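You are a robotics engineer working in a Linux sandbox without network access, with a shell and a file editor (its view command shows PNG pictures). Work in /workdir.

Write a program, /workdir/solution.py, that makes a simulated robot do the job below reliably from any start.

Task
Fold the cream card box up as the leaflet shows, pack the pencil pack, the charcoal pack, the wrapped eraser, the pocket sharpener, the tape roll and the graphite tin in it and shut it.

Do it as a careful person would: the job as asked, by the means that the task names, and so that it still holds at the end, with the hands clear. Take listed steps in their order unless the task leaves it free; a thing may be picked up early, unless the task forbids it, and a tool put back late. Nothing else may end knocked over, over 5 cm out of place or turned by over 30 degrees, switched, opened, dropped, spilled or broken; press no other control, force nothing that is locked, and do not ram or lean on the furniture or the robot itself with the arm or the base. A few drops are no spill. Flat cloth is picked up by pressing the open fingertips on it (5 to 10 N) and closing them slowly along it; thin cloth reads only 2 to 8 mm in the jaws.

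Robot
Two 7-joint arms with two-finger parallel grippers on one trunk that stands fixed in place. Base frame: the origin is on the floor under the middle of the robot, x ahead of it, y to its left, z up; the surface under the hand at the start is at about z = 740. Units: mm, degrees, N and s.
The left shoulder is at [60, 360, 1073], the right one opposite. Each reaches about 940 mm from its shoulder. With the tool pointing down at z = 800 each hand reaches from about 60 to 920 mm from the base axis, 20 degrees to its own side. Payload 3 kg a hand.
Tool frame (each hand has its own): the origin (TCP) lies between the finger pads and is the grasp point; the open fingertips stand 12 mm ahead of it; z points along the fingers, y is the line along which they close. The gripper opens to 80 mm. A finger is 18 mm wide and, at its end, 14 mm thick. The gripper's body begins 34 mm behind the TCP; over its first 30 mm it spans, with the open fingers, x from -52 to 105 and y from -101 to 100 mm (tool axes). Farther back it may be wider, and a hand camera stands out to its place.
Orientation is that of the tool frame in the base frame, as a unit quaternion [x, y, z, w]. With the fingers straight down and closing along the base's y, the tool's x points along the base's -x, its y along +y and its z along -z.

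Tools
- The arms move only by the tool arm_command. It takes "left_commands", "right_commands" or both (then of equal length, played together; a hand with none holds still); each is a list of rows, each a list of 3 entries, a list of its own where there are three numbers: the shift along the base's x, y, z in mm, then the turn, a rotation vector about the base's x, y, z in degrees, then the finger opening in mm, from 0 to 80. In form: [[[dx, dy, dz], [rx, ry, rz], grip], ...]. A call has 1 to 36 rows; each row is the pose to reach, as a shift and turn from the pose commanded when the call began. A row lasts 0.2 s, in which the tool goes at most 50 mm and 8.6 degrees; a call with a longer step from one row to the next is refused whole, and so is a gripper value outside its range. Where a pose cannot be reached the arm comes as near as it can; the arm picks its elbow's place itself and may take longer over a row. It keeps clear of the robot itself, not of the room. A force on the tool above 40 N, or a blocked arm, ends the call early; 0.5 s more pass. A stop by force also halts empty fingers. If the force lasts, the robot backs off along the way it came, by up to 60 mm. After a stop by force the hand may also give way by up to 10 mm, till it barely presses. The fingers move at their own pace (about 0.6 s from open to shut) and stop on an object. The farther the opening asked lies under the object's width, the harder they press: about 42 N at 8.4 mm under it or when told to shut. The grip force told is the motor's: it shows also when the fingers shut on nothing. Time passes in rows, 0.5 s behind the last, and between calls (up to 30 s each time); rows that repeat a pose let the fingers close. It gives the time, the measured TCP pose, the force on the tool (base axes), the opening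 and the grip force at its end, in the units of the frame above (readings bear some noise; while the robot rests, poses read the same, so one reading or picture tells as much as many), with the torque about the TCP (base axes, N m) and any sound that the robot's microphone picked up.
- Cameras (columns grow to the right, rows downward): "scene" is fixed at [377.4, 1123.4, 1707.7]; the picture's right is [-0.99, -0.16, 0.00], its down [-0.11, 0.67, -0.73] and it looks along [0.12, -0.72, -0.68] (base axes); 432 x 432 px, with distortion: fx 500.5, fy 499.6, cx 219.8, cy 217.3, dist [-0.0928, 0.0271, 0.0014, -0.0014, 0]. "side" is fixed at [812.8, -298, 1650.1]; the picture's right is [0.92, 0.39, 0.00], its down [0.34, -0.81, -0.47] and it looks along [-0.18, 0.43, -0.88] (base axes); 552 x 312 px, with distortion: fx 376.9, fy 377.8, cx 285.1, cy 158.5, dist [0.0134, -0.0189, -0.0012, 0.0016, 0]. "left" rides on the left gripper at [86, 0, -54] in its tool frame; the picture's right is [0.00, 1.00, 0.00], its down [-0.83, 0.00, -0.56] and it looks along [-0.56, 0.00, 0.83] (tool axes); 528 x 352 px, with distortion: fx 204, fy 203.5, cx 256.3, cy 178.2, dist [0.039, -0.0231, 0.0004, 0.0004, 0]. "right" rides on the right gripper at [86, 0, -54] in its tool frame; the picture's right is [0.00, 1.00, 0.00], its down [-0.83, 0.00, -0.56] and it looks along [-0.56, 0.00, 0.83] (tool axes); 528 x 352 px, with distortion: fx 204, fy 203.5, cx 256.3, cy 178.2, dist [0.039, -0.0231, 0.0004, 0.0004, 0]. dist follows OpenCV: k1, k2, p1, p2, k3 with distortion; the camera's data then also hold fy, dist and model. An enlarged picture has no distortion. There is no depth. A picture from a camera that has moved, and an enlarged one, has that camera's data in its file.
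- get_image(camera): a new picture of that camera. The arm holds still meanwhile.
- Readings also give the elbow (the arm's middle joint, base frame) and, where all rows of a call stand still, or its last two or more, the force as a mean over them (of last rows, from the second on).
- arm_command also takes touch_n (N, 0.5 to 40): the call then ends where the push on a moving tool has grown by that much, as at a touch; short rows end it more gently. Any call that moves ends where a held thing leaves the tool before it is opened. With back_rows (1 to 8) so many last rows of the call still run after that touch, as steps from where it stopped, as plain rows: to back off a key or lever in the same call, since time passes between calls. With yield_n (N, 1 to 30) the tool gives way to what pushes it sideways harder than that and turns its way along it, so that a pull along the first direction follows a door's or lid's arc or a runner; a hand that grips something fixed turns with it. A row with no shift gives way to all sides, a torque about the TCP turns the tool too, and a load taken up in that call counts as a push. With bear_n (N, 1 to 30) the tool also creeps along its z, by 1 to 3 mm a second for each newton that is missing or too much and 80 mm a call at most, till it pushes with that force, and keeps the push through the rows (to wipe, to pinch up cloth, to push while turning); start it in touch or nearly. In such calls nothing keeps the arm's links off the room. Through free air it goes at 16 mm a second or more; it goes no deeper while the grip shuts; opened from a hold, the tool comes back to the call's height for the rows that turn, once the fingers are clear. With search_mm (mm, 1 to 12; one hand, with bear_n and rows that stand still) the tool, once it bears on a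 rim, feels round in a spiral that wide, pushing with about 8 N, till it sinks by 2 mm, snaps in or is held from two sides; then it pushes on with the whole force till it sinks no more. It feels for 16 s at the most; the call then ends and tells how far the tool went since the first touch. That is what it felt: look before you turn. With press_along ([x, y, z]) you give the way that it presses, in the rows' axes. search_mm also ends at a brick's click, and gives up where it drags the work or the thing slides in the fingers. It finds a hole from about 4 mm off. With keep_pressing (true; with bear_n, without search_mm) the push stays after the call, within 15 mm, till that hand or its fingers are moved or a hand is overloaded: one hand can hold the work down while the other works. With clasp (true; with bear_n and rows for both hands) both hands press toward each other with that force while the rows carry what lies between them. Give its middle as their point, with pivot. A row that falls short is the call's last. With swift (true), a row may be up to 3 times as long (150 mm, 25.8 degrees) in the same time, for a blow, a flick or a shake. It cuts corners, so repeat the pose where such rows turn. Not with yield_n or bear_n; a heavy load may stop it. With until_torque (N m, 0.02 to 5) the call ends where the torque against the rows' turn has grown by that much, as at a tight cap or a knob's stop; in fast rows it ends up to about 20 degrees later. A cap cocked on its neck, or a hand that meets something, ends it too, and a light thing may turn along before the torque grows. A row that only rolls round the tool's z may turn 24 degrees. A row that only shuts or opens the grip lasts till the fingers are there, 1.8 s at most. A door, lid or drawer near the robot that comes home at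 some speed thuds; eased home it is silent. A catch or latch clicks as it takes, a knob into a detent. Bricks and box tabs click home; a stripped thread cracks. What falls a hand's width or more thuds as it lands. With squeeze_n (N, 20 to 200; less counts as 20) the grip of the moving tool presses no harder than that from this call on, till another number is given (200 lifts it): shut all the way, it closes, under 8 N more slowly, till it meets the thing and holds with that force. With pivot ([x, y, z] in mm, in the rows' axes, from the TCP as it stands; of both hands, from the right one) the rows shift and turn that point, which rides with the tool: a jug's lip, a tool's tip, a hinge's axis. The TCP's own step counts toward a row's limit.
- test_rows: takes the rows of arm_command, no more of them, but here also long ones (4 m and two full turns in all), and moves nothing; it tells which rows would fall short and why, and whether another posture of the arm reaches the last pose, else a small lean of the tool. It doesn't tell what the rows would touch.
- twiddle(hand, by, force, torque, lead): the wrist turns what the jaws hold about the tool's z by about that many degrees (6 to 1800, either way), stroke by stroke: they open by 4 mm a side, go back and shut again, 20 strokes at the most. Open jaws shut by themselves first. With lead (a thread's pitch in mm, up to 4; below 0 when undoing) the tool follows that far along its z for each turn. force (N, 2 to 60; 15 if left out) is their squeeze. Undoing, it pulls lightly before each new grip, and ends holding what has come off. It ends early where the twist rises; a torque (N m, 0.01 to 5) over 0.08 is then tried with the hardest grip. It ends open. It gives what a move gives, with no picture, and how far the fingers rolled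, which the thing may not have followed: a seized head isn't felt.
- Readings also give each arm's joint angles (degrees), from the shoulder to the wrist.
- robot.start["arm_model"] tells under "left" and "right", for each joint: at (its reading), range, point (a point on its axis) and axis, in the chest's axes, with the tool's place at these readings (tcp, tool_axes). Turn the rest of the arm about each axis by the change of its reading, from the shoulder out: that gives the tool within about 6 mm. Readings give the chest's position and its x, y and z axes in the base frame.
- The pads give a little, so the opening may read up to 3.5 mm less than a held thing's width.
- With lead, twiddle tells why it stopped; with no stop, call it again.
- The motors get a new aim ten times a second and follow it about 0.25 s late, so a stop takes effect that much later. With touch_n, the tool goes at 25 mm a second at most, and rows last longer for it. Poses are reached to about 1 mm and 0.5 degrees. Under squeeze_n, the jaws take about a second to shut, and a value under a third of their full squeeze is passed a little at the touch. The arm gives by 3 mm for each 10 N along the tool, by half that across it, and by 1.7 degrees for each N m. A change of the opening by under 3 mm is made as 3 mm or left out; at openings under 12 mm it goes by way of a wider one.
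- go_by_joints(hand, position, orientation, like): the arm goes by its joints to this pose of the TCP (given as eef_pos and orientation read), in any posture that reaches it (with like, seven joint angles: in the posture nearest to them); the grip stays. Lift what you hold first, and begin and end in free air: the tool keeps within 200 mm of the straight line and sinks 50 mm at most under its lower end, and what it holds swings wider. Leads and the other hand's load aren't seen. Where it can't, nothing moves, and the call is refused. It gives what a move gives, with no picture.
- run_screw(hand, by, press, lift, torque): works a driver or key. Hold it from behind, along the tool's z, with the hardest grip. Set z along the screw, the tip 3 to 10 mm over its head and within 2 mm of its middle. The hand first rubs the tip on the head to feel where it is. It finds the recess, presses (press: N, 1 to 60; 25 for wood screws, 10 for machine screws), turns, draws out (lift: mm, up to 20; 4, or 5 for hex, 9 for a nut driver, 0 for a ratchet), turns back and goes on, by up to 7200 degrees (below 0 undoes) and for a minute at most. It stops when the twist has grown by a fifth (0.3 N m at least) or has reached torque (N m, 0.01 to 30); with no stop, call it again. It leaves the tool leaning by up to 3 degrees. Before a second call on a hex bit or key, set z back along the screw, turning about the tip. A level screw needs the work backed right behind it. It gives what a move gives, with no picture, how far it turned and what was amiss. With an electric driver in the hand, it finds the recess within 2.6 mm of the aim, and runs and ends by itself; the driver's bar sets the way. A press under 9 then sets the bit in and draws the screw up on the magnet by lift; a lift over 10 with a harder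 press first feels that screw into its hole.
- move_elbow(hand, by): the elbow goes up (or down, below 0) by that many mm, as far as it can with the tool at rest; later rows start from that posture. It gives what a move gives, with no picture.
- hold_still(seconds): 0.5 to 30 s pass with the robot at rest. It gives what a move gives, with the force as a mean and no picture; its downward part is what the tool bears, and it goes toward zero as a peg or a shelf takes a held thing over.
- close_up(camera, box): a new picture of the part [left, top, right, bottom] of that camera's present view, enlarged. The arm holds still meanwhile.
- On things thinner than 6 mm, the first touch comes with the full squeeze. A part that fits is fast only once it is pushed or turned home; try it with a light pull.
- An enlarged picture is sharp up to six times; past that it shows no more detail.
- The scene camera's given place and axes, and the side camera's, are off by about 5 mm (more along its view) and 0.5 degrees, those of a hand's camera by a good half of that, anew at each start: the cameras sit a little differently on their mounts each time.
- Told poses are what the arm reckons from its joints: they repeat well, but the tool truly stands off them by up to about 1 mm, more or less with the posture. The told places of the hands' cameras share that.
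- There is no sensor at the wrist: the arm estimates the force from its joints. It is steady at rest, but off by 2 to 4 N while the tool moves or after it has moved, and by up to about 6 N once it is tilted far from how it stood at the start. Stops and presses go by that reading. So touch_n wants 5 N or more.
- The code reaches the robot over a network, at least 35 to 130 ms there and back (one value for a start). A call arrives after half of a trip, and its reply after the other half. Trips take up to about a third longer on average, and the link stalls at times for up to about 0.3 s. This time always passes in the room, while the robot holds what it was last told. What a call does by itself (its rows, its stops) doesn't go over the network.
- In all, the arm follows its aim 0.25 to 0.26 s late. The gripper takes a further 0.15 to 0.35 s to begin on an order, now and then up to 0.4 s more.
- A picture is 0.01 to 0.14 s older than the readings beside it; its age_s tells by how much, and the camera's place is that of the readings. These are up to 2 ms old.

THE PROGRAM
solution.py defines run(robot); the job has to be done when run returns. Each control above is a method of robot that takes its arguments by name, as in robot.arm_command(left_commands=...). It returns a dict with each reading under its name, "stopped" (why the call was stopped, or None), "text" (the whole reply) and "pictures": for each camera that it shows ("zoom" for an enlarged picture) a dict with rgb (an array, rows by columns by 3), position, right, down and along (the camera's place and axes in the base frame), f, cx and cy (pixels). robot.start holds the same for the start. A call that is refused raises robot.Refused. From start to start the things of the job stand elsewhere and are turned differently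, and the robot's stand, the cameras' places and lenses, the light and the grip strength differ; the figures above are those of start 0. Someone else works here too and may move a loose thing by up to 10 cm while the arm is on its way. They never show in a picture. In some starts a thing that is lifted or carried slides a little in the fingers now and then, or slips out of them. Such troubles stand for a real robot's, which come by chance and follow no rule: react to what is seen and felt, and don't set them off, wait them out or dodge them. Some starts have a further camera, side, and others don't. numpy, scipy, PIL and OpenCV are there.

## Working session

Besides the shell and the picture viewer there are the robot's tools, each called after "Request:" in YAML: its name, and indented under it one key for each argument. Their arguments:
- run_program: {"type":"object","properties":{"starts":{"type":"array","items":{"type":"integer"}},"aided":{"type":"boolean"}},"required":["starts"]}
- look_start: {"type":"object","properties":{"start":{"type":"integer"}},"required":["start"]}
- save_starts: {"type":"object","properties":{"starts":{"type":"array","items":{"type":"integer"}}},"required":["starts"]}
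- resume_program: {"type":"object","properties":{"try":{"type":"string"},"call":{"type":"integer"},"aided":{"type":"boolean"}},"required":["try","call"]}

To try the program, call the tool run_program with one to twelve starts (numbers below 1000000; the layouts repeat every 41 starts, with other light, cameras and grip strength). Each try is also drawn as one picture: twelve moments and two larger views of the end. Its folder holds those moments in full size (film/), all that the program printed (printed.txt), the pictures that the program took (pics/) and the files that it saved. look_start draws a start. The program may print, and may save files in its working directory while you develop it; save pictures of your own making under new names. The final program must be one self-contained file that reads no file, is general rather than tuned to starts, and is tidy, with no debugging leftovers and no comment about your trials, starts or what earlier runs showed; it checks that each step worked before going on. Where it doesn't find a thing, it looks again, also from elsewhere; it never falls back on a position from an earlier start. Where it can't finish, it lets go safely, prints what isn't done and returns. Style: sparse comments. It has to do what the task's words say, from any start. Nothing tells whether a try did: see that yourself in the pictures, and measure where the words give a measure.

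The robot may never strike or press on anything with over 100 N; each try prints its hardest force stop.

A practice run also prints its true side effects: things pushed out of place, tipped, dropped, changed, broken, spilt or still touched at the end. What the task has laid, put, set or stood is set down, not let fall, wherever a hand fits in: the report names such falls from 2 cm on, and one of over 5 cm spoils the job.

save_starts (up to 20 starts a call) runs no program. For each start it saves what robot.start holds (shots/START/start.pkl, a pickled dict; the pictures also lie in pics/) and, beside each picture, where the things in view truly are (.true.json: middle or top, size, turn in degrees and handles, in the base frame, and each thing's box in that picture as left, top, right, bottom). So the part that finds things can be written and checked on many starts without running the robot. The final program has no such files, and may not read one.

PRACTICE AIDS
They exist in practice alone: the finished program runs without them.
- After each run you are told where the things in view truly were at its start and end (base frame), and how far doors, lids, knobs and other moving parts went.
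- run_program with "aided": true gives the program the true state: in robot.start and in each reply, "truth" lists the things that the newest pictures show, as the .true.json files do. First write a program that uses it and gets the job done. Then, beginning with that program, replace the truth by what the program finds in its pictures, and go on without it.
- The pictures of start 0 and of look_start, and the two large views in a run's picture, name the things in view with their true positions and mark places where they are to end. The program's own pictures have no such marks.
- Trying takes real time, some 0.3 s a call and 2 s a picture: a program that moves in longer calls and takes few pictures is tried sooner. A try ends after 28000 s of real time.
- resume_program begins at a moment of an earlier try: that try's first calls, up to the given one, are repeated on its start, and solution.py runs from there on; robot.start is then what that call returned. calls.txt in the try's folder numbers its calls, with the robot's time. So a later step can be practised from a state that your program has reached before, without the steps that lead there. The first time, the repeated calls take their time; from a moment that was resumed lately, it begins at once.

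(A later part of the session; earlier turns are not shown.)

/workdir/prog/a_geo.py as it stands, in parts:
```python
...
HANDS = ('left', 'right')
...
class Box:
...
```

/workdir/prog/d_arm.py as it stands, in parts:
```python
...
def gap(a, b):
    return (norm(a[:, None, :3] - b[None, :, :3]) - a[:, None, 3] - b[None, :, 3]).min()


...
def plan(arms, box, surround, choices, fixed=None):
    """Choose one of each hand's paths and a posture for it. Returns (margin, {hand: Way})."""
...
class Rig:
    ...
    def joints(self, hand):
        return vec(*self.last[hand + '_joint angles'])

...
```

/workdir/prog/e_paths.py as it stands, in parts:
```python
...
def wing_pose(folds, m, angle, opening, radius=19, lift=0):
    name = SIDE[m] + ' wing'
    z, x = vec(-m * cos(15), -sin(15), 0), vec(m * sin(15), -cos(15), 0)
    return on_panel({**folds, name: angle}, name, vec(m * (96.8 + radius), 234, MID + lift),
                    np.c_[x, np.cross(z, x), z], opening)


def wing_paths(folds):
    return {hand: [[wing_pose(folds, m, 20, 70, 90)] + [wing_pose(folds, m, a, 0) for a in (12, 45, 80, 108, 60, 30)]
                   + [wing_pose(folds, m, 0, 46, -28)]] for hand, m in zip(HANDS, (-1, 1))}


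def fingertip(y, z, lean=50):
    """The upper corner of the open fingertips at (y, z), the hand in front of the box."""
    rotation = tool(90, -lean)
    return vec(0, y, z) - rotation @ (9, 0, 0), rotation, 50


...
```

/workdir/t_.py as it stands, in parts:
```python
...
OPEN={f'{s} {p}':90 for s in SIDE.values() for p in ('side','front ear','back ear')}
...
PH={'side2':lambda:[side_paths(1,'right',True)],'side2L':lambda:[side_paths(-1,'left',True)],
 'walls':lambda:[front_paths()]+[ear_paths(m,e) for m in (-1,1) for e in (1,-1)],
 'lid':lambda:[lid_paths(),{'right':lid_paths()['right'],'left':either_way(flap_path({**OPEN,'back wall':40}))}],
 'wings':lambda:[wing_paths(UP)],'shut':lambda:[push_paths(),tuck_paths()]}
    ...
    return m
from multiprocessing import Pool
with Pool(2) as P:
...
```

```bash
cd /workdir && python3 - <<'E'
s=open('prog/e_paths.py').read()
a=s.index('def wing_paths'); b=s.index('def fingertip')
s=s[:a]+'''def wing_paths(folds):
    """One wing after the other, while the other hand holds the lid."""
    paths = {}
    for hand, m in zip(HANDS, (-1, 1)):
        fold = [wing_pose(folds, m, a, 0) for a in (12, 45, 80, 108, 60, 30)] + [wing_pose(folds, m, 0, 46, -28)]
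        paths[hand] = [[wing_pose(folds, m, 20, 70, 90)] + fold[:1] * (7 if m < 0 else 0) + fold]
    return paths


'''+s[b:]
open('prog/e_paths.py','w').write(s)
s=open('t_.py').read()
a=s.index('from multi')
s=s[:a]+'''
for ph,pl in (('walls',(560,200,-15)),('walls',(500,250,0)),('wings',(520,190,-90)),('wings',(470,190,-90))):
  for c in PH[ph]():
    b=Box(pl,UP if ph=='wings' else OPEN); m,w=plan(arms,b,sur,c)
    print(ph,round(m),{h:(round(x.room),x.joints.round().astype(int).tolist()) for h,x in w.items()})
    if w:
        a,b=[x.balls for x in w.values()]; print('    ',[round(gap(a[min(i,len(a)-1)],b[min(i,len(b)-1)])) for i in range(max(len(a),len(b)))])
'''
open('t2_.py','w').write(s)
E
python3 t2_.py; grep -h "stage room" runs/038*/log.txt runs/052*/log.txt
```

```text
walls -3 {'right': (27, [28, 27, 15, 112, -8, 40, -118]), 'left': (17, [-7, 9, 15, 139, -10, 32, 1])}
     [71, 85, 24, 154, 154, 154, 136, 136, 124, 124, 109, 109, 92, 92, 73, 73, 53, 53, 53, 33, 33, 33, 33, 12, 12, -1, -1, -1, 0, 0, 0, 0, 0, 11]
walls 10 {'left': (10, [3, -2, 0, 155, 0, 27, 108]), 'right': (28, [30, 25, 15, 116, -10, 41, 66])}
     [108, 108, 108, 98, 70, 45]
walls 17 {'right': (30, [39, 24, 15, 117, -9, 40, 15]), 'left': (21, [-35, 15, 30, 133, -13, 34, -10])}
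     [97, 114, 121, 106, 75, 38]
walls 13 {'left': (34, [-42, 52, 60, 100, -52, 61, -98]), 'right': (31, [25, 30, 15, 107, -11, 44, 61])}
     [101, 107, 117, 106, 71, 30]
walls 11 {'right': (11, [35, 43, 0, 83, 0, 54, -70]), 'left': (26, [-17, 22, 15, 119, -9, 39, -11])}
     [138, 146, 139, 109, 75, 45]
walls -2 {'right': (30, [32, 29, 15, 108, -8, 42, -128]), 'left': (12, [-40, -4, 45, 155, 0, 28, 5])}
     [74, 86, 25, 155, 155, 155, 137, 137, 125, 125, 110, 110, 93, 93, 73, 73, 54, 54, 54, 34, 34, 34, 34, 13, 13, 0, 0, 0, 1, 1, 1, 1, 1, 12]
walls 4 {'left': (4, [-37, -21, 45, 170, 32, 29, -82]), 'right': (29, [34, 26, 15, 113, -10, 42, 55])}
     [85, 135, 130, 105, 70, 44]
walls 15 {'right': (29, [43, 23, 15, 119, -9, 39, 4]), 'left': (15, [-72, -2, 60, 154, 5, 28, -16])}
     [92, 161, 171, 154, 119, 89]
walls 17 {'left': (23, [-59, 36, 60, 122, -44, 47, -91]), 'right': (31, [31, 33, 15, 101, -11, 47, 51])}
     [115, 129, 131, 106, 70, 38]
walls 14 {'right': (14, [31, 50, 15, 72, -13, 59, -72]), 'left': (15, [-26, 8, 15, 141, -4, 31, -8])}
     [138, 155, 151, 124, 84, 52]
wings 13 {'left': (13, [-18, 30, 0, 92, 60, 91, -73]), 'right': (15, [6, 30, 15, 95, 72, 56, -62])}
     [458, 458, 336, 302, 236, 168, 278, 322, 295, 295, 267, 207, 141, 245, 284, 250]
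wings 8 {'left': (8, [-20, 22, 0, 104, 59, 90, -77]), 'right': (10, [20, 21, 0, 106, 81, 59, -67])}
     [458, 458, 336, 302, 236, 168, 278, 322, 294, 294, 267, 206, 141, 244, 283, 249]
     stage room 30 8 gap 69 0 1 [-36.  28.  30. 118. -22.  39.  -7.] [ 38.  48.   0.  74.   0.  58. -67.]
     stage room 16 31 gap 22 0 0 [-11.   7.  15. 140.  -9.  33.  -4.] [  31.   29.   15.  105.  -10.   47. -114.]
     stage room 15 20 gap -117 0 0 [-17.  47.   0.  89.  60.  84. -83.] [  7.  48.  15.  90.  75.  53. -75.]
```

```bash
cd /workdir; ls; ls prog; wc -l prog/*; cat prog/a_geo.py prog/b_see.py
```

```text
arm.py
build.py
dev.py
exp
geo.py
last.sh
lib0.py
mk.py
mont.py
off.py
ot.py
packopt.py
pics
prog
runs
shots
solution.py
start0
t2_.py
t_.py
tools_summ.py
topv.py
vt.py
a_geo.py
b_see.py
c_find.py
d_arm.py
e_paths.py
f_job.py
  196 prog/a_geo.py
  194 prog/b_see.py
  127 prog/c_find.py
  233 prog/d_arm.py
  129 prog/e_paths.py
   29 prog/f_job.py
  908 total
"""Fold the card box as its leaflet shows, pack the six goods and shut it.

Box frame: origin on the table under the middle of the base, +y toward the lid,
+x toward the box's right side. A hand pose is (fingertip point, rotation, opening).
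"""
import itertools

import cv2
import numpy as np
from scipy.optimize import minimize
from scipy.spatial.transform import Rotation

HANDS = ('left', 'right')
OTHER = {'left': 'right', 'right': 'left'}
SIDE = {-1: 'left', 1: 'right'}
END = {-1: 'front', 1: 'back'}
TIP = np.array([0.0, 0.0, 12.0])
TABLE = 740
CARD = 2.6
MID = CARD / 2


class Trouble(Exception):
    """A step did not go as planned."""


def vec(*values):
    return np.array(values, float)


def sin(a):
    return np.sin(np.radians(a))


def cos(a):
    return np.cos(np.radians(a))


def wrap(a, period=360):
    return (a + period / 2) % period - period / 2


def norm(v):
    return np.linalg.norm(v, axis=-1)


def turn(rotvec):
    return cv2.Rodrigues(np.radians(np.asarray(rotvec, float)))[0]


def rotvec(matrix):
    return Rotation.from_matrix(matrix).as_rotvec(degrees=True)


def rx(a):
    return turn((a, 0, 0))


def ry(a):
    return turn((0, a, 0))


def rz(a):
    return turn((0, 0, a))


def tool(yaw, lean=0):
    """Fingers down, camera toward yaw; lean moves the wrist to the camera's side."""
    return rz(yaw) @ ry(lean) @ rx(180)


def shifted(pose, x=0, y=0, z=0):
    return (pose[0] + vec(x, y, z), *pose[1:])


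def opened(pose, opening):
    return (pose[0], pose[1], opening)


def flipped(path):
    return [(p, r @ rz(180), g) for p, r, g in path]


def either_way(path):
    return [path, flipped(path)]


def corners(xs, ys, zs):
    return np.array(list(itertools.product(xs, ys, zs)), float)


# ---------------------------------------------------------------- the box

class Panel:
    def __init__(self, parent, pivot, axis, outline):
        self.parent, self.pivot, self.axis = parent, vec(*pivot, MID), vec(*axis, 0)
        self.outline = np.array(outline, float)
        run = np.roll(self.outline, -1, 0) - self.outline
        self.normals = np.c_[run[:, 1], -run[:, 0]] / norm(run)[:, None]
        self.normals *= np.sign(self.normals[0] @ (self.outline[0] - self.outline.mean(0)))
        self.offsets = (self.normals * self.outline).sum(1)
        self.rim = np.array([(*(p + d * u), *n) for p, d, n in zip(self.outline, run, self.normals)
                             for k in [max(1, round(norm(d) / 5))] for u in (np.arange(k) + .5) / k])

    def holds(self, xy):
        return (xy @ self.normals.T - self.offsets).max(-1) < 0


def make_panels():
    def whole(half):
        return half + [(-x, y) for x, y in half[::-1]]

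    panels = {
        'base': Panel(None, (0, 0), (1, 0), whole([(101.5, -76.5), (101.5, 76.5)])),
        'front wall': Panel('base', (0, -76.5), (-1, 0), whole([(102.5, -76.5), (102.5, -123.6)])),
        'wall top': Panel('front wall', (0, -123.6), (-1, 0), whole([(98.5, -123.6), (98.5, -130.3)])),
        'inner wall': Panel('wall top', (0, -130.3), (-1, 0), whole([(98.5, -130.3), (96, -175.2)])),
        'back wall': Panel('base', (0, 76.5), (1, 0), whole([(102, 76.5), (102, 123.6)])),
        'lid': Panel('back wall', (0, 123.6), (1, 0), whole([(97.5, 123.6), (97.5, 266.8)])),
        'flap': Panel('lid', (0, 266.8), (1, 0), whole([(92, 266.8), (81, 305.5)])),
    }
    for m, name in SIDE.items():
        for part, parent, (x, y), axis, outline in (
                ('side', 'base', (101.5, 0), (0, -m),
                 [(101.5, -73.2), (148.5, -73.2), (148.5, 73.2), (101.5, 73.2)]),
                ('front ear', f'{name} side', (125, -73.2), (-1, 0),
                 [(104.5, -73.2), (146.8, -73.2), (146.8, -112), (137, -132.8), (104.5, -132.8)]),
                ('back ear', f'{name} side', (125, 73.2), (1, 0),
                 [(104.5, 73.2), (146.8, 73.2), (146.8, 107), (137, 128), (104.5, 128)]),
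                ('tab', 'inner wall', (56, -175.2), (-1, 0),
                 [(39.5, -175.2), (72.5, -175.2), (72.5, -178), (39.5, -178)]),
                ('wing', 'lid', (96.8, 195), (0, -m),
                 [(96.8, 130), (104, 131.5), (113, 136), (122, 146), (136.2, 172), (136.2, 245), (96.8, 260)])):
            panels[f'{name} {part}'] = Panel(parent, (m * x, y), axis, [(m * u, v) for u, v in outline])
    return panels


PANELS = make_panels()
NAMES = list(PANELS)
RIM = np.vstack([p.rim for p in PANELS.values()])
RIM_PANEL = np.concatenate([[i] * len(p.rim) for i, p in enumerate(PANELS.values())])


def hinged(folds):
    """Rotation and shift of each panel in the box frame, for fold angles by name."""
    frames = {'base': (np.eye(3), np.zeros(3))}
    for name in NAMES[1:]:
        panel = PANELS[name]
        r, t = frames[panel.parent]
        if folds.get(name):
            fold = turn(panel.axis * folds[name])
            r, t = r @ fold, r @ (panel.pivot - fold @ panel.pivot) + t
        frames[name] = r, t
    return frames


def on_panel(folds, name, point, rotation, opening):
    """A hand pose given in a panel's flat coordinates, carried along by the folds."""
    r, t = hinged(folds)[name]
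    return r @ point + t, r @ rotation, opening


class Box:
    def __init__(self, place, folds=()):
        self.place, self.folds = vec(*place), dict(folds)
        self.origin, self.axes = vec(*place[:2], TABLE), rz(place[2])

    def at(self, place):
        return Box(place, self.folds)

    def folded(self, folds):
        return Box(self.place, {**self.folds, **folds})

    def world(self, points):
        return np.asarray(points, float) @ self.axes.T + self.origin

    def local(self, points):
        return (np.asarray(points, float) - self.origin) @ self.axes

    def tcp(self, pose):
        r = self.axes @ pose[1]
        return self.world(pose[0]) - r @ TIP, r

    def frames(self):
        frames = hinged(self.folds).values()
        return self.axes @ np.array([r for r, _ in frames]), self.world([t for _, t in frames])

    def rim(self):
        """Points along the edges of all panels, in the base frame."""
        r, t = self.frames()
        return np.einsum('nij,nj->ni', r[RIM_PANEL, :, :2], RIM[:, :2]) + t[RIM_PANEL]

    def top(self):
        return max(self.rim()[:, 2].max(), TABLE + 60)


# ---------------------------------------------------------------- seeing

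def finger_points(side, opening):
    inner = side * opening / 2
    return np.vstack([corners((-9, 9), (inner, inner + side * 14.3), (0, -19)),
                      corners((-10.5, 10.5), (inner + side, inner + side * 25.5), (-35, -46))])


class View:
    """One picture of a hand camera; trim corrects the camera's told place and axes."""

    def __init__(self, picture, hand, tip, rotation, opening, trim):
        self.hand = hand
        self.rgb = cv2.GaussianBlur(np.asarray(picture['rgb'], np.float32), (0, 0), .7) + 5
        self.warmth = np.log(self.rgb[..., 0] / self.rgb[..., 2])
        self.tint = np.log(self.rgb[..., :2] / self.rgb[..., 1:])
        self.told = vec(*picture['position']), np.array([picture[k] for k in ('right', 'down', 'along')])
        self.focal = vec(picture['f'], picture.get('fy', picture['f']))
        self.centre = vec(picture['cx'], picture['cy'])
        self.dist = list(picture.get('dist', [0] * 5))
        self.set_trim(trim)
        hidden = np.zeros(self.warmth.shape, np.uint8)
        for side in (-1, 1):
            self.paint(hidden, finger_points(side, opening) @ rotation.T + tip)
        hidden[[0, -1]] = hidden[:, [0, -1]] = hidden[-22:] = 1
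        self.free = 1 - cv2.dilate(hidden, np.ones((9, 9), np.uint8))

    def set_trim(self, trim):
        self.origin = self.told[0] + trim[:3] @ self.told[1]
        self.axes = turn(trim[3:]) @ self.told[1]

    def project(self, points):
        q = (points - self.origin) @ self.axes.T
        depth = np.maximum(q[..., 2], 1)
        x, y = q[..., 0] / depth, q[..., 1] / depth
        k1, k2, p1, p2, k3 = self.dist
        r = np.minimum(x * x + y * y, 2.6)
        lens = np.stack([x * k + 2 * p1 * x * y + p2 * (r + 2 * x * x),
                         y * k + 2 * p2 * x * y + p1 * (r + 2 * y * y)], -1)
        return np.clip(lens * self.focal + self.centre, -3000, 3000)

    def paint(self, mask, points):
        hull = cv2.convexHull(np.round(self.project(points) * 16).astype(np.int32))
        return cv2.fillConvexPoly(mask, hull, 1, shift=4)

    def on_level(self, uv, z):
        ray = np.append((uv - self.centre) / self.focal, 1) @ self.axes
        return self.origin + ray * (z - self.origin[2]) / ray[2]

    def sees(self, uv):
        return sample(self.free, uv, cv2.INTER_NEAREST) > 0


def sample(image, uv, method=cv2.INTER_LINEAR):
    grid = uv.astype(np.float32).reshape(-1, uv.shape[-2] if uv.ndim > 2 else 1, 2)
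    return cv2.remap(image, grid, None, method).reshape(uv.shape[:-1] + image.shape[2:])


class Edges:
    """Rim points where a pale face of the box borders on the warmer table or on a cut edge."""

    def __init__(self, box, view, anywhere=False):
        r, t = box.frames()
        eye = np.einsum('kji,kj->ki', r, view.origin - t)
        self.panel = RIM_PANEL
        self.flat = np.c_[RIM[:, :2], np.where(eye[RIM_PANEL, 2] > MID, CARD, 0)]
        points = self.points(box)
        outward = np.einsum('nij,nj->ni', r[RIM_PANEL, :, :2], RIM[:, 2:])
        uv = view.project(points)
        run = view.project(points + np.cross(r[RIM_PANEL, :, 2], outward)) - uv
        normal = run[:, ::-1] * (1, -1) / (norm(run)[:, None] + 1e-9)
        normal *= np.sign(((view.project(points + outward) - uv) * normal).sum(1))[:, None]
        ray = points - view.origin
        pixel = norm(ray) / view.focal[0]
        step = normal @ view.axes[:2] * pixel[:, None]

        def gap_to_card(rays):
            gaps = np.full(len(rays), np.inf)
            for k, panel in enumerate(PANELS.values()):
                d = rays @ r[k]
                s = (MID - eye[k, 2]) / np.where(d[:, 2] == 0, 1e-9, d[:, 2])
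                hit = panel.holds(eye[k, :2] + s[:, None] * d[:, :2]) & (s > 0) & (RIM_PANEL != k)
                gaps[hit] = np.minimum(gaps, (s - 1) * norm(rays))[hit]
            return gaps

        behind = gap_to_card(ray + 3 * step)
        cut_shows = -(outward * ray).sum(1) / norm(ray) * CARD > .7 * pixel
        keep = (gap_to_card(ray - step) > -3) & (norm(run) * pixel > .35)
        keep &= np.isinf(behind) | (cut_shows & (behind > 12) & (gap_to_card(ray + .5 * step) > 12))
        if not anywhere:
            keep &= view.sees(uv)
        self.view, self.panel, self.flat = view, RIM_PANEL[keep], self.flat[keep]
        self.uv, self.normal, self.outward = uv[keep], normal[keep], outward[keep]

    def points(self, box):
        r, t = box.frames()
        return np.einsum('nij,nj->ni', r[self.panel], self.flat) + t[self.panel]

    def search(self, reach):
        """Offset in pixels and strength of the best rise in warmth near each point."""
        if not len(self.uv):
            return np.zeros(0), np.zeros(0)
        s = np.arange(-reach - 1.5, reach + 1.6, .5)
        line = self.uv[:, None] + s[:, None] * self.normal[:, None]
        aside = self.normal[:, None, ::-1] * (1.5, -1.5)
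        profile = sum(sample(self.view.warmth, line + k * aside) for k in (-1, 0, 1)) / 3
        seen = self.view.sees(line)
        rise, s = (profile[:, 4:] - profile[:, :-4]) * (seen[:, 4:] & seen[:, :-4]), s[2:-2]
        best = 1 + np.argmax((np.tanh(rise / .25) * (1 - .4 * (s / reach) ** 2))[:, 1:-1], 1)
        a, b, c = (rise[np.arange(len(best)), best + k] for k in (-1, 0, 1))
        peak = (b >= a) & (b >= c)
        return s[best] + .25 * (c - a) / np.maximum(2 * b - a - c, 1e-6) * peak, b * peak


def support(box, views, names=NAMES):
    """How many edge points of these panels the pictures bear out, and how many are in view."""
    found = total = 0
    for view in views:
        edges = Edges(box, view)
        offset, strength = edges.search(2)
        mine = np.isin(edges.panel, [NAMES.index(n) for n in names])
        found += (np.clip(strength / .04 - .5, 0, 1) * np.clip(2 - abs(offset), 0, 1))[mine].sum()
        total += mine.sum()
    return found, total


def refine(box, views, loose=None, trims=None, reaches=(7, 4, 2.5, 2, 2)):
    """Fit the box's place, the loose folds {name: spread} and the camera trims to the edges."""
    loose, trims = loose or {}, trims or {}
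    start = np.r_[box.place, [box.folds.get(n, 0) for n in loose], np.zeros(6 * len(trims))]
    spread = np.r_[20, 20, 5, list(loose.values()), [2, 2, 3, .25, .25, .25] * len(trims)]
    first = 3 + len(loose)

    def state(x):
        for i, hand in enumerate(trims):
            trims[hand] = x[first + 6 * i:first + 6 * i + 6]
        for view in views:
            if view.hand in trims:
                view.set_trim(trims[view.hand])
        return box.at(x[:3]).folded(dict(zip(loose, x[3:first])))

    def across(sets, x):
        now = state(x)
        return np.concatenate([((e.view.project(e.points(now)) - e.uv) * e.normal).sum(1) for e in sets])

    x = np.r_[start[:first], *trims.values()]
    for reach in reaches:
        now = state(x)
        sets = [Edges(now, view) for view in views]
        offset, strength = np.hstack([e.search(reach) for e in sets])
        slope = np.stack([across(sets, x + .05 * d) / .05 for d in np.eye(len(x))], 1)
        change = np.zeros(len(x))
        for scale in (reach, reach / 2, reach / 4):
            weight = np.clip(strength / .08 - .3, 0, 1) / (1 + ((offset - slope @ change) / scale) ** 2) ** 2
            change = np.linalg.solve(slope.T * weight @ slope + np.diag(spread ** -2.),
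                                     slope.T * weight @ offset + (start - x) / spread ** 2)
        x = x + change
    return state(x)


def scan(box, views, name, angles):
    """The fold angle, out of these, at which the pictures bear the box out best."""
    def merit(angle):
        found, total = support(box.folded({name: angle}), views)
        return found - .35 * total
    return box.folded({name: max(angles, key=merit)})


def search_box(box, views, reach, turns, loose=None):
    """Look for the box within reach of its supposed place and at these further turns."""
    steps = np.arange(-reach, reach + 1, 12.)
    shifts = corners(steps, steps, [0])
    score = np.zeros((len(turns), len(shifts)))
    for view in views:
        edges = Edges(box, view, anywhere=True)
        every = len(edges.uv) // 70 + 1
        points, outward = edges.points(box)[::every] - box.origin, edges.outward[::every]
        warmth = cv2.GaussianBlur(view.warmth, (0, 0), 1.5)
        warmth[view.free == 0] = -9
        warmth[warmth == 0] = 1e-6
        for i, a in enumerate(turns):
            pale, warm = (sample(warmth, view.project((points + k * outward) @ rz(a).T + box.origin + shifts[:, None]),
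                                 cv2.INTER_NEAREST) for k in (-9, 9))
            seen = (np.minimum(pale, warm) > -5) & (pale * warm != 0)
            score[i] += (np.clip(warm - pale, -.2, .2) * seen).sum(1)
    fits = []
    for _ in range(4):
        i, j = np.unravel_index(score.argmax(), score.shape)
        fits.append(refine(box.at(box.place + vec(*shifts[j, :2], turns[i])), views, loose, reaches=(10, 7, 4, 2.5, 2, 2)))
        score[np.ix_(abs(wrap(turns - turns[i])) < 10, norm(shifts - shifts[j]) < 30)] = -np.inf
    return max(fits, key=lambda fit: np.dot(support(fit, views), (1, -.35)))
```

```bash
cd /workdir; cat prog/c_find.py prog/d_arm.py
```

```text
# ---------------------------------------------------------------- the goods and the table

class Good:
    """A thing to pack. colour rates red/green, green/blue and brightness (logs, against the wood's): over 1 fits."""

    def __init__(self, name, size, spot, grip, colour):
        self.name, self.size, self.spot, self.grip, self.colour = name, vec(*size), vec(*spot), grip, colour
        self.round = size[0] == size[1]
        if self.round:
            outline = [(cos(a), sin(a)) for a in range(0, 360, 20)]
        else:
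            outline = [(1, 1), (-1, 1), (-1, -1), (1, -1)]
        self.shape = np.array([(x / 2, y / 2, z) for x, y in outline for z in (0, 1)]) * self.size

    def points(self, place):
        """Its corners at a place (x, y, z of its underside, turn)."""
        return self.shape @ rz(place[3]).T + place[:3]


GOODS = [
    Good('pencil pack', (135, 28, 17), (0, 44, 0), 0,
         lambda r, g, v: -g / .45 * (r < -.05) * (v < -.2)),
    Good('charcoal pack', (100, 26, 17), (0, 44, 17), 0,
         lambda r, g, v: -v / .38 * (abs(g + .32) < .19) * (abs(r + .15) < .2)),
    Good('wrapped eraser', (46, 24, 16), (-38, -40, 0), 90,
         lambda r, g, v: (g + r / 2) / .3 * (abs(r - .37) < .27) * (v > -.8)),
    Good('pocket sharpener', (40, 28, 20), (38, -38, 0), 90,
         lambda r, g, v: (r - g / 2) / .4),
    Good('tape roll', (44, 44, 18), (-38, 1, 0), 90,
         lambda r, g, v: (g - 2 * r) / .2 * (r > -.3) * (g > .05)),
    Good('graphite tin', (40, 40, 19), (38, 3, 0), 90,
         lambda r, g, v: -r / .32 * (g > -.2)),
]


def wood_tint(view):
    low, high = np.percentile(view.warmth[view.free > 0], (60, 85))
    return np.median(view.tint[(view.warmth > low) & (view.warmth < high)], 0)


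def outline_match(view, good, place, hull):
    model = cv2.convexHull(view.project(good.points(place)).astype(np.float32))
    shared = cv2.intersectConvexConvex(model, hull)[0]
    return shared / (cv2.contourArea(model) + cv2.contourArea(hull) - shared)


def blobs(good, view, wood):
    """Convex outlines of the patches that have the thing's colour."""
    value = np.log(view.rgb.sum(-1))
    colours = np.dstack([view.tint - wood, value - np.median(value)])
    strength = good.colour(*np.moveaxis(colours, -1, 0)) * view.free
    for level in (1, 1.35, 1.8, 2.5, 3.5):
        mask = cv2.morphologyEx((strength > level).astype(np.uint8), cv2.MORPH_CLOSE, np.ones((3, 3), np.uint8))
        for blob in cv2.findContours(mask, cv2.RETR_EXTERNAL, cv2.CHAIN_APPROX_SIMPLE)[0]:
            if cv2.contourArea(blob) > 50:
                inside = cv2.fillConvexPoly(mask * 0, cv2.convexHull(blob), 1) > 0
                if good.colour(*np.median(colours[inside], 0)) > 1:
                    yield cv2.convexHull(np.float32(blob + corners((-.5, .5), (-.5, .5), [0])[:, :2]).reshape(-1, 2))


def find_good(good, view, wood, floor):
    """The places at which this picture shows the thing, as (match, place), best first."""
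    found = []
    for hull in blobs(good, view, wood):
        middle = view.on_level(vec(*cv2.minAreaRect(hull)[0]), TABLE + 12)
        pixel = (middle - view.origin) @ view.axes[2] / view.focal[0]
        if not (0 < pixel < 3.5 and .3 < cv2.contourArea(hull) * pixel ** 2 / good.size[:2].prod() < 5):
            continue
        z = floor(middle)

        def miss(x):
            return -outline_match(view, good, vec(x[0], x[1], z, x[2]), hull)

        x = min((vec(*middle[:2], a) for a in range(0, 180, 15)), key=miss)
        fit = minimize(miss, x, method='Nelder-Mead',
                       options={'initial_simplex': x + 4 * np.eye(4, 3), 'xatol': .2, 'fatol': .002})
        place = vec(*fit.x[:2], z, fit.x[2])
        whole = view.sees(view.project(good.points(place))).all()
        found.append((-fit.fun - .25 * (not whole), place))
    return sorted(found, key=lambda f: -f[0])


class Surround:
    """Where the tray, the table's near edge and tall things such as the leaflet and the wall are."""
    CELL = 5.
    XS, YS = np.arange(150, 1200, CELL), np.arange(-800, 900, CELL)

    def __init__(self, views, woods, box, places):
        self.tray = Box((0, 0, places[0][3]))
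        goods = self.tray.local(np.vstack([good.points(place) for good, place in zip(GOODS, places)]))
        low, high = goods.min(0), goods.max(0)
        self.tray = self.tray.at((*self.tray.world((low + high) / 2)[:2], places[0][3]))
        self.half = (high - low)[:2] / 2 + (46, 29)

        grid = corners(self.XS, self.YS, [TABLE]).reshape(len(self.XS), -1, 3)
        own = np.zeros(grid.shape[:2], np.uint8)
        cv2.fillConvexPoly(own, cv2.convexHull(self.cells(box.rim()).astype(np.int32)), 1)
        own = cv2.dilate(own, np.ones((5, 5), np.uint8)) | (self.off_tray(grid) < 10)
        warmth, steps = np.full(own.shape, -np.inf), np.zeros((len(own) - 2, own.shape[1]))
        for view in views:
            uv = view.project(grid)
            seen = view.sees(uv) & (own == 0)
            warmth = np.maximum(warmth, np.where(seen, sample(view.warmth, uv) - woods[view.hand].sum(), -np.inf))
            colour = sample(np.log(view.rgb), uv)
            steps = np.maximum(steps, norm(colour[2:] - colour[:-2]) * (seen[2:] & seen[:-2]))
        near = self.XS[1:-1] < box.place[0]
        self.edge = self.XS[1:-1][np.minimum(steps[near][:, abs(self.YS - 100) < 550], .2).mean(1).argmax()]
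        tall = np.isfinite(warmth) & (warmth < -.36) & (grid[..., 0] > self.edge + 20)
        tall = cv2.morphologyEx(tall.astype(np.uint8), cv2.MORPH_OPEN, np.ones((5, 5), np.uint8))
        self.room = cv2.distanceTransform(1 - tall, cv2.DIST_L2, 5) * self.CELL

    def cells(self, points):
        return (points[..., 1::-1] - (self.YS[0], self.XS[0])) / self.CELL

    def off_tray(self, points):
        beyond = abs(self.tray.local(points)[..., :2]) - self.half
        return norm(np.maximum(beyond, 0)) + np.minimum(beyond.max(-1), 0)

    def off_tall(self, points):
        """The leaflet leans away from the robot, so high points have more room."""
        below = points - np.outer(points[:, 2] - TABLE, (.3, 0, 0))
        return sample(self.room, np.clip(self.cells(below), 0, (len(self.YS) - 1, len(self.XS) - 1))) - self.CELL

    def clearance(self, points):
        return np.minimum(self.off_tall(points), np.maximum(self.off_tray(points), points[:, 2] - TABLE - 26)).min()


# ---------------------------------------------------------------- the arms

class Arm:
    """Kinematics of one arm, to choose postures in which a path can be run."""

    def __init__(self, start, hand):
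        model, chest = start['arm_model'][hand], np.array(start['chest axes'])
        self.outward = 1 if hand == 'left' else -1
        self.points = np.array(model['point'] + [model['tcp']]) @ chest + start['chest position']
        self.axes = np.array(model['axis']) @ chest
        self.axes /= norm(self.axes)[:, None]
        self.cross = np.array([np.cross(np.eye(3), a) for a in self.axes])
        self.tool = (np.array(model['tool_axes']) @ chest).T
        self.zero = vec(*model['at'])
        self.low, self.high = np.array(model['range'], float).T
        self.low[[3, 5]] = 30, 0

    def forward(self, q):
        t = np.radians(q - self.zero)[:, None, None]
        steps = np.eye(3) + np.sin(t) * self.cross + (1 - np.cos(t)) * (self.cross @ self.cross)
        r, points, axes = np.eye(3), [self.points[0]], []
        for i in range(7):
            axes.append(r @ self.axes[i])
            r = r @ steps[i]
            points.append(points[-1] + r @ (self.points[i + 1] - self.points[i]))
        return np.array(points), np.array(axes), r @ self.tool

    def follow(self, q, position, rotation, free=1):
        """The joints after going to a pose with the least motion, as rows do; None if out of reach."""
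        for _ in range(50):
            points, axes, r = self.forward(q)
            error = np.r_[position - points[7], 300 * cv2.Rodrigues(rotation @ r.T)[0].ravel()]
            if norm(error) < 3:
                return q
            jacobian = np.c_[np.cross(axes, points[7] - points[:7]), 300 * axes].T * free
            q = q + np.degrees(jacobian.T @ np.linalg.solve(jacobian @ jacobian.T + 100 * np.eye(6),
                                                            error * min(1, 80 / norm(error))))
        return None

    def posture(self, position, rotation, swivel):
        x, y = (position - self.points[0])[:2]
        q = vec(-np.degrees(np.arctan2(self.outward * y, x)) - .7 * swivel, 30, swivel, 110, 0, 45, 0)
        _, axes, r = self.forward(q)
        twist = r.T @ rotation
        q[6] = np.degrees(np.arctan2(twist[1, 0] - twist[0, 1], twist[0, 0] + twist[1, 1])) * np.sign(axes[6] @ r[:, 2])
        q = self.follow(q, position, rotation, vec(1, 1, 0, 1, 1, 1, 1))
        if q is not None:
            middle = (self.low[6] + self.high[6]) / 2
            q[6] = middle + wrap(q[6] - middle)
        return q

    def room(self, q):
        return np.minimum(q - self.low, self.high - q).min()

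    def balls(self, q, gripper=False):
        """Spheres (x, y, z, radius) round the forearm and the wrist."""
        points, axes, r = self.forward(q)
        wrist, flange, z, side = points[5], points[6], r[:, 2], -self.outward * axes[5]
        ahead = axes[4] * np.sign(axes[4] @ (points[4] - points[3]))
        rods = [(wrist - 10 * side, wrist + 80 * side, 50), (wrist + 85 * side, wrist + 60 * side - 190 * ahead, 38),
                (wrist - 200 * ahead, wrist - 390 * ahead, 62), (flange - 150 * z, flange - 20 * z, 72),
                (wrist, flange - 107 * z, 48)]
        if gripper:
            tcp, x, y = points[7], r[:, 0], r[:, 1]
            rods += [(tcp - d * z - 82 * y, tcp - d * z + 82 * y, 24) for d in (58, 90)]
            rods += [(tcp - 60 * z + 90 * x, tcp - 65 * z - 35 * x, 24), (tcp - 5 * z - 40 * y, tcp - 5 * z + 40 * y, 18)]
        u = np.linspace(0, 1, 6)[:, None]
        return np.vstack([np.c_[a + (b - a) * u, np.full(6, radius)] for a, b, radius in rods])


def gap(a, b):
    return (norm(a[:, None, :3] - b[None, :, :3]) - a[:, None, 3] - b[None, :, 3]).min()


def hand_points(box, pose):
    """Outermost points of the fingers, the gripper's body and its camera, in the base frame."""
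    points = np.vstack([finger_points(-1, pose[2]), finger_points(1, pose[2]),
                        corners((-21, 21), (-102, 0, 102), (-52, -122)), corners((-52,), (-17, 17), (-57,)),
                        corners((87,), (-17, 17), (-46,)), corners((107,), (-17, 17), (-69,))])
    return box.world(points @ pose[1].T + pose[0])


def above(box, pose):
    """The pose raised till the whole hand is well over the box."""
    return shifted(pose, z=max(0, box.top() + 70 - hand_points(box, pose)[:, 2].min()))


class Way:
    """One hand's path with a posture for it; room is the least margin of joints (degrees) and links."""

    def __init__(self, arm, box, path, swivel):
        self.path, self.room, self.balls = path, -99, []
        self.start = done = above(box, path[0])
        self.joints = q = arm.posture(*box.tcp(self.start), swivel)
        room = 99
        for i, pose in enumerate([self.start] + path):
            if i in (0, len(path)) or norm(pose[0] - done[0]) / 20 + norm(pose[1] - done[1]).max() * 4 > 1:
                q = None if q is None else arm.follow(q, *box.tcp(pose))
                if q is None:
                    return
                room, balls, done = min(room, arm.room(q)), arm.balls(q), pose
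            self.balls.append(balls)
        balls = np.vstack(self.balls)
        swing = (arm.outward * balls[:, 1] + balls[:, 3]).max() - abs(arm.points[0, 1])
        height = (balls[:, 2] - balls[:, 3]).min() - TABLE
        self.room = min(room, height / 2, (170 - swing) / 3 if arm.outward < 0 else 99)
        self.merit = min(self.room, 14) - .03 * abs(swivel - 15)


def plan(arms, box, surround, choices, fixed=None):
    """Choose one of each hand's paths and a posture for it. Returns (margin, {hand: Way})."""
    ways = {hand: [] for hand in choices}
    for hand, paths in choices.items():
        for index, path in enumerate(paths):
            clear = surround.clearance(np.vstack([hand_points(box, pose) for pose in path]))
            for swivel in (0, 15, 30, 45, 60) if clear > 0 else ():
                way = Way(arms[hand], box, path, swivel)
                if way.room > 0:
                    way.room = min(way.room, clear)
                    way.merit += min(clear, 16) - 4 * index / len(paths)
                    ways[hand].append(way)
    best = -np.inf, -99, {}
    for pair in itertools.product(*ways.values()):
        margin, merit = min(w.room for w in pair), sum(w.merit for w in pair)
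        a, b = pair[0].balls, [fixed] if fixed is not None else pair[-1].balls
        if a is not b:
            moments = {(id(p), id(q)): (p, q) for i in range(max(len(a), len(b)))
                       for p, q in [(a[min(i, len(a) - 1)], b[min(i, len(b) - 1)])]}
            apart = min(gap(p, q) for p, q in moments.values())
            margin, merit = min(margin, (apart - 4) / 2), merit + min(apart, 32) / 3
        merit += 3 * min(margin, 6)
        if merit > best[0]:
            best = merit, margin, dict(zip(ways, pair))
    return best[1:]


class Rig:
    """The robot, commanded by hand poses in the frame of the box."""

    def __init__(self, robot):
        self.robot, self.last = robot, robot.start
        self.arms = {hand: Arm(robot.start, hand) for hand in HANDS}
        self.trims = {hand: np.zeros(6) for hand in HANDS}
        self.box = Box((0, 0, 0))
        self.aim = {hand: (*self.tcp(hand), 80) for hand in HANDS}

    def tcp(self, hand):
        return vec(*self.last[hand + '_eef_pos']), Rotation.from_quat(self.last[hand + '_orientation']).as_matrix()

    def joints(self, hand):
        return vec(*self.last[hand + '_joint angles'])

    def width(self, hand):
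        return self.last[hand + '_grip_width']

    def force(self, hand):
        return vec(*(self.last.get(hand + '_mean force') or self.last[hand + '_wrist_force'])) @ self.box.axes

    def tip(self, hand):
        """Where the fingertips are."""
        position, r = self.tcp(hand)
        return self.box.local(position + r @ TIP)

    def pose(self, hand):
        """The pose that the hand has been told."""
        position, r, opening = self.aim[hand]
        return self.box.local(position + r @ TIP), self.box.axes.T @ r, opening

    def resync(self, hands=HANDS):
        for hand in hands:
            self.aim[hand] = (*self.tcp(hand), self.aim[hand][2])

    def rows(self, paths, speed, spin):
        now, rows = {hand: self.pose(hand) for hand in paths}, {hand: [] for hand in paths}
        for i in range(max(map(len, paths.values()))):
            goal = {hand: path[min(i, len(path) - 1)] for hand, path in paths.items()}
            legs = {hand: (goal[hand][0] - p, rotvec(goal[hand][1] @ r.T)) for hand, (p, r, _) in now.items()}
            count = max(1, *(int(np.ceil(max(norm(d) / speed, norm(t) / spin) - 1e-6)) for d, t in legs.values()))
            for hand, (d, t) in legs.items():
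                p, r, _ = now[hand]
                rows[hand] += [(*self.box.tcp((p + d * u, turn(t * u) @ r)), goal[hand][2])
                               for u in np.arange(1, count + 1) / count]
            now = goal
        return rows

    def move(self, paths, speed=35, spin=8, wait=0, may_stop=False, **options):
        """Run {hand: pose or list of poses} at speed mm and spin degrees a row; False if stopped."""
        rows = self.rows({h: p if isinstance(p, list) else [p] for h, p in paths.items()}, speed, spin)
        rows = {hand: path + path[-1:] * wait for hand, path in rows.items()}
        for i in range(0, len(next(iter(rows.values()))), 36):
            commands = {}
            for hand, path in rows.items():
                p0, r0, _ = self.aim[hand]
                commands[hand + '_commands'] = [[(p - p0).tolist(), rotvec(r @ r0.T).tolist(), float(g)]
                                                for p, r, g in path[i:i + 36]]
            self.last = self.robot.arm_command(**commands, **options)
            self.aim.update({hand: path[i:i + 36][-1] for hand, path in rows.items()})
            if self.last['stopped']:
                self.resync()
                if may_stop or 'touch_n' in options:
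                    return False
                raise Trouble(f"a move was stopped ({self.last['stopped']})")
            if 'out of reach' in self.last['text']:
                self.resync(rows)
                raise Trouble('a pose was out of reach')
        return True

    def grip(self, openings, wait=3, **options):
        """Work the fingers; card that springs about in them may end a call early."""
        for _ in range(3):
            if self.move({hand: opened(self.pose(hand), g) for hand, g in openings.items()},
                         wait=wait, may_stop=True, **options):
                return
        raise Trouble('the fingers were stopped')

    def swing(self, hand, pose, like):
        """Go through free air by the joints."""
        position, r = self.box.tcp(pose)
        try:
            self.last = self.robot.go_by_joints(hand=hand, position=position.tolist(), like=like.tolist(),
                                                orientation=Rotation.from_matrix(r).as_quat().tolist())
        except self.robot.Refused as refusal:
            raise Trouble(f'a move was refused ({refusal})')
        self.resync(HANDS if self.last['stopped'] else [hand])
        if self.last['stopped']:
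            raise Trouble(f"a move was stopped ({self.last['stopped']})")

    def view(self, hand):
        picture = self.robot.get_image(camera=hand)['pictures'][hand]
        position, r = self.tcp(hand)
        return View(picture, hand, position + r @ TIP, r, self.width(hand), self.trims[hand])
```

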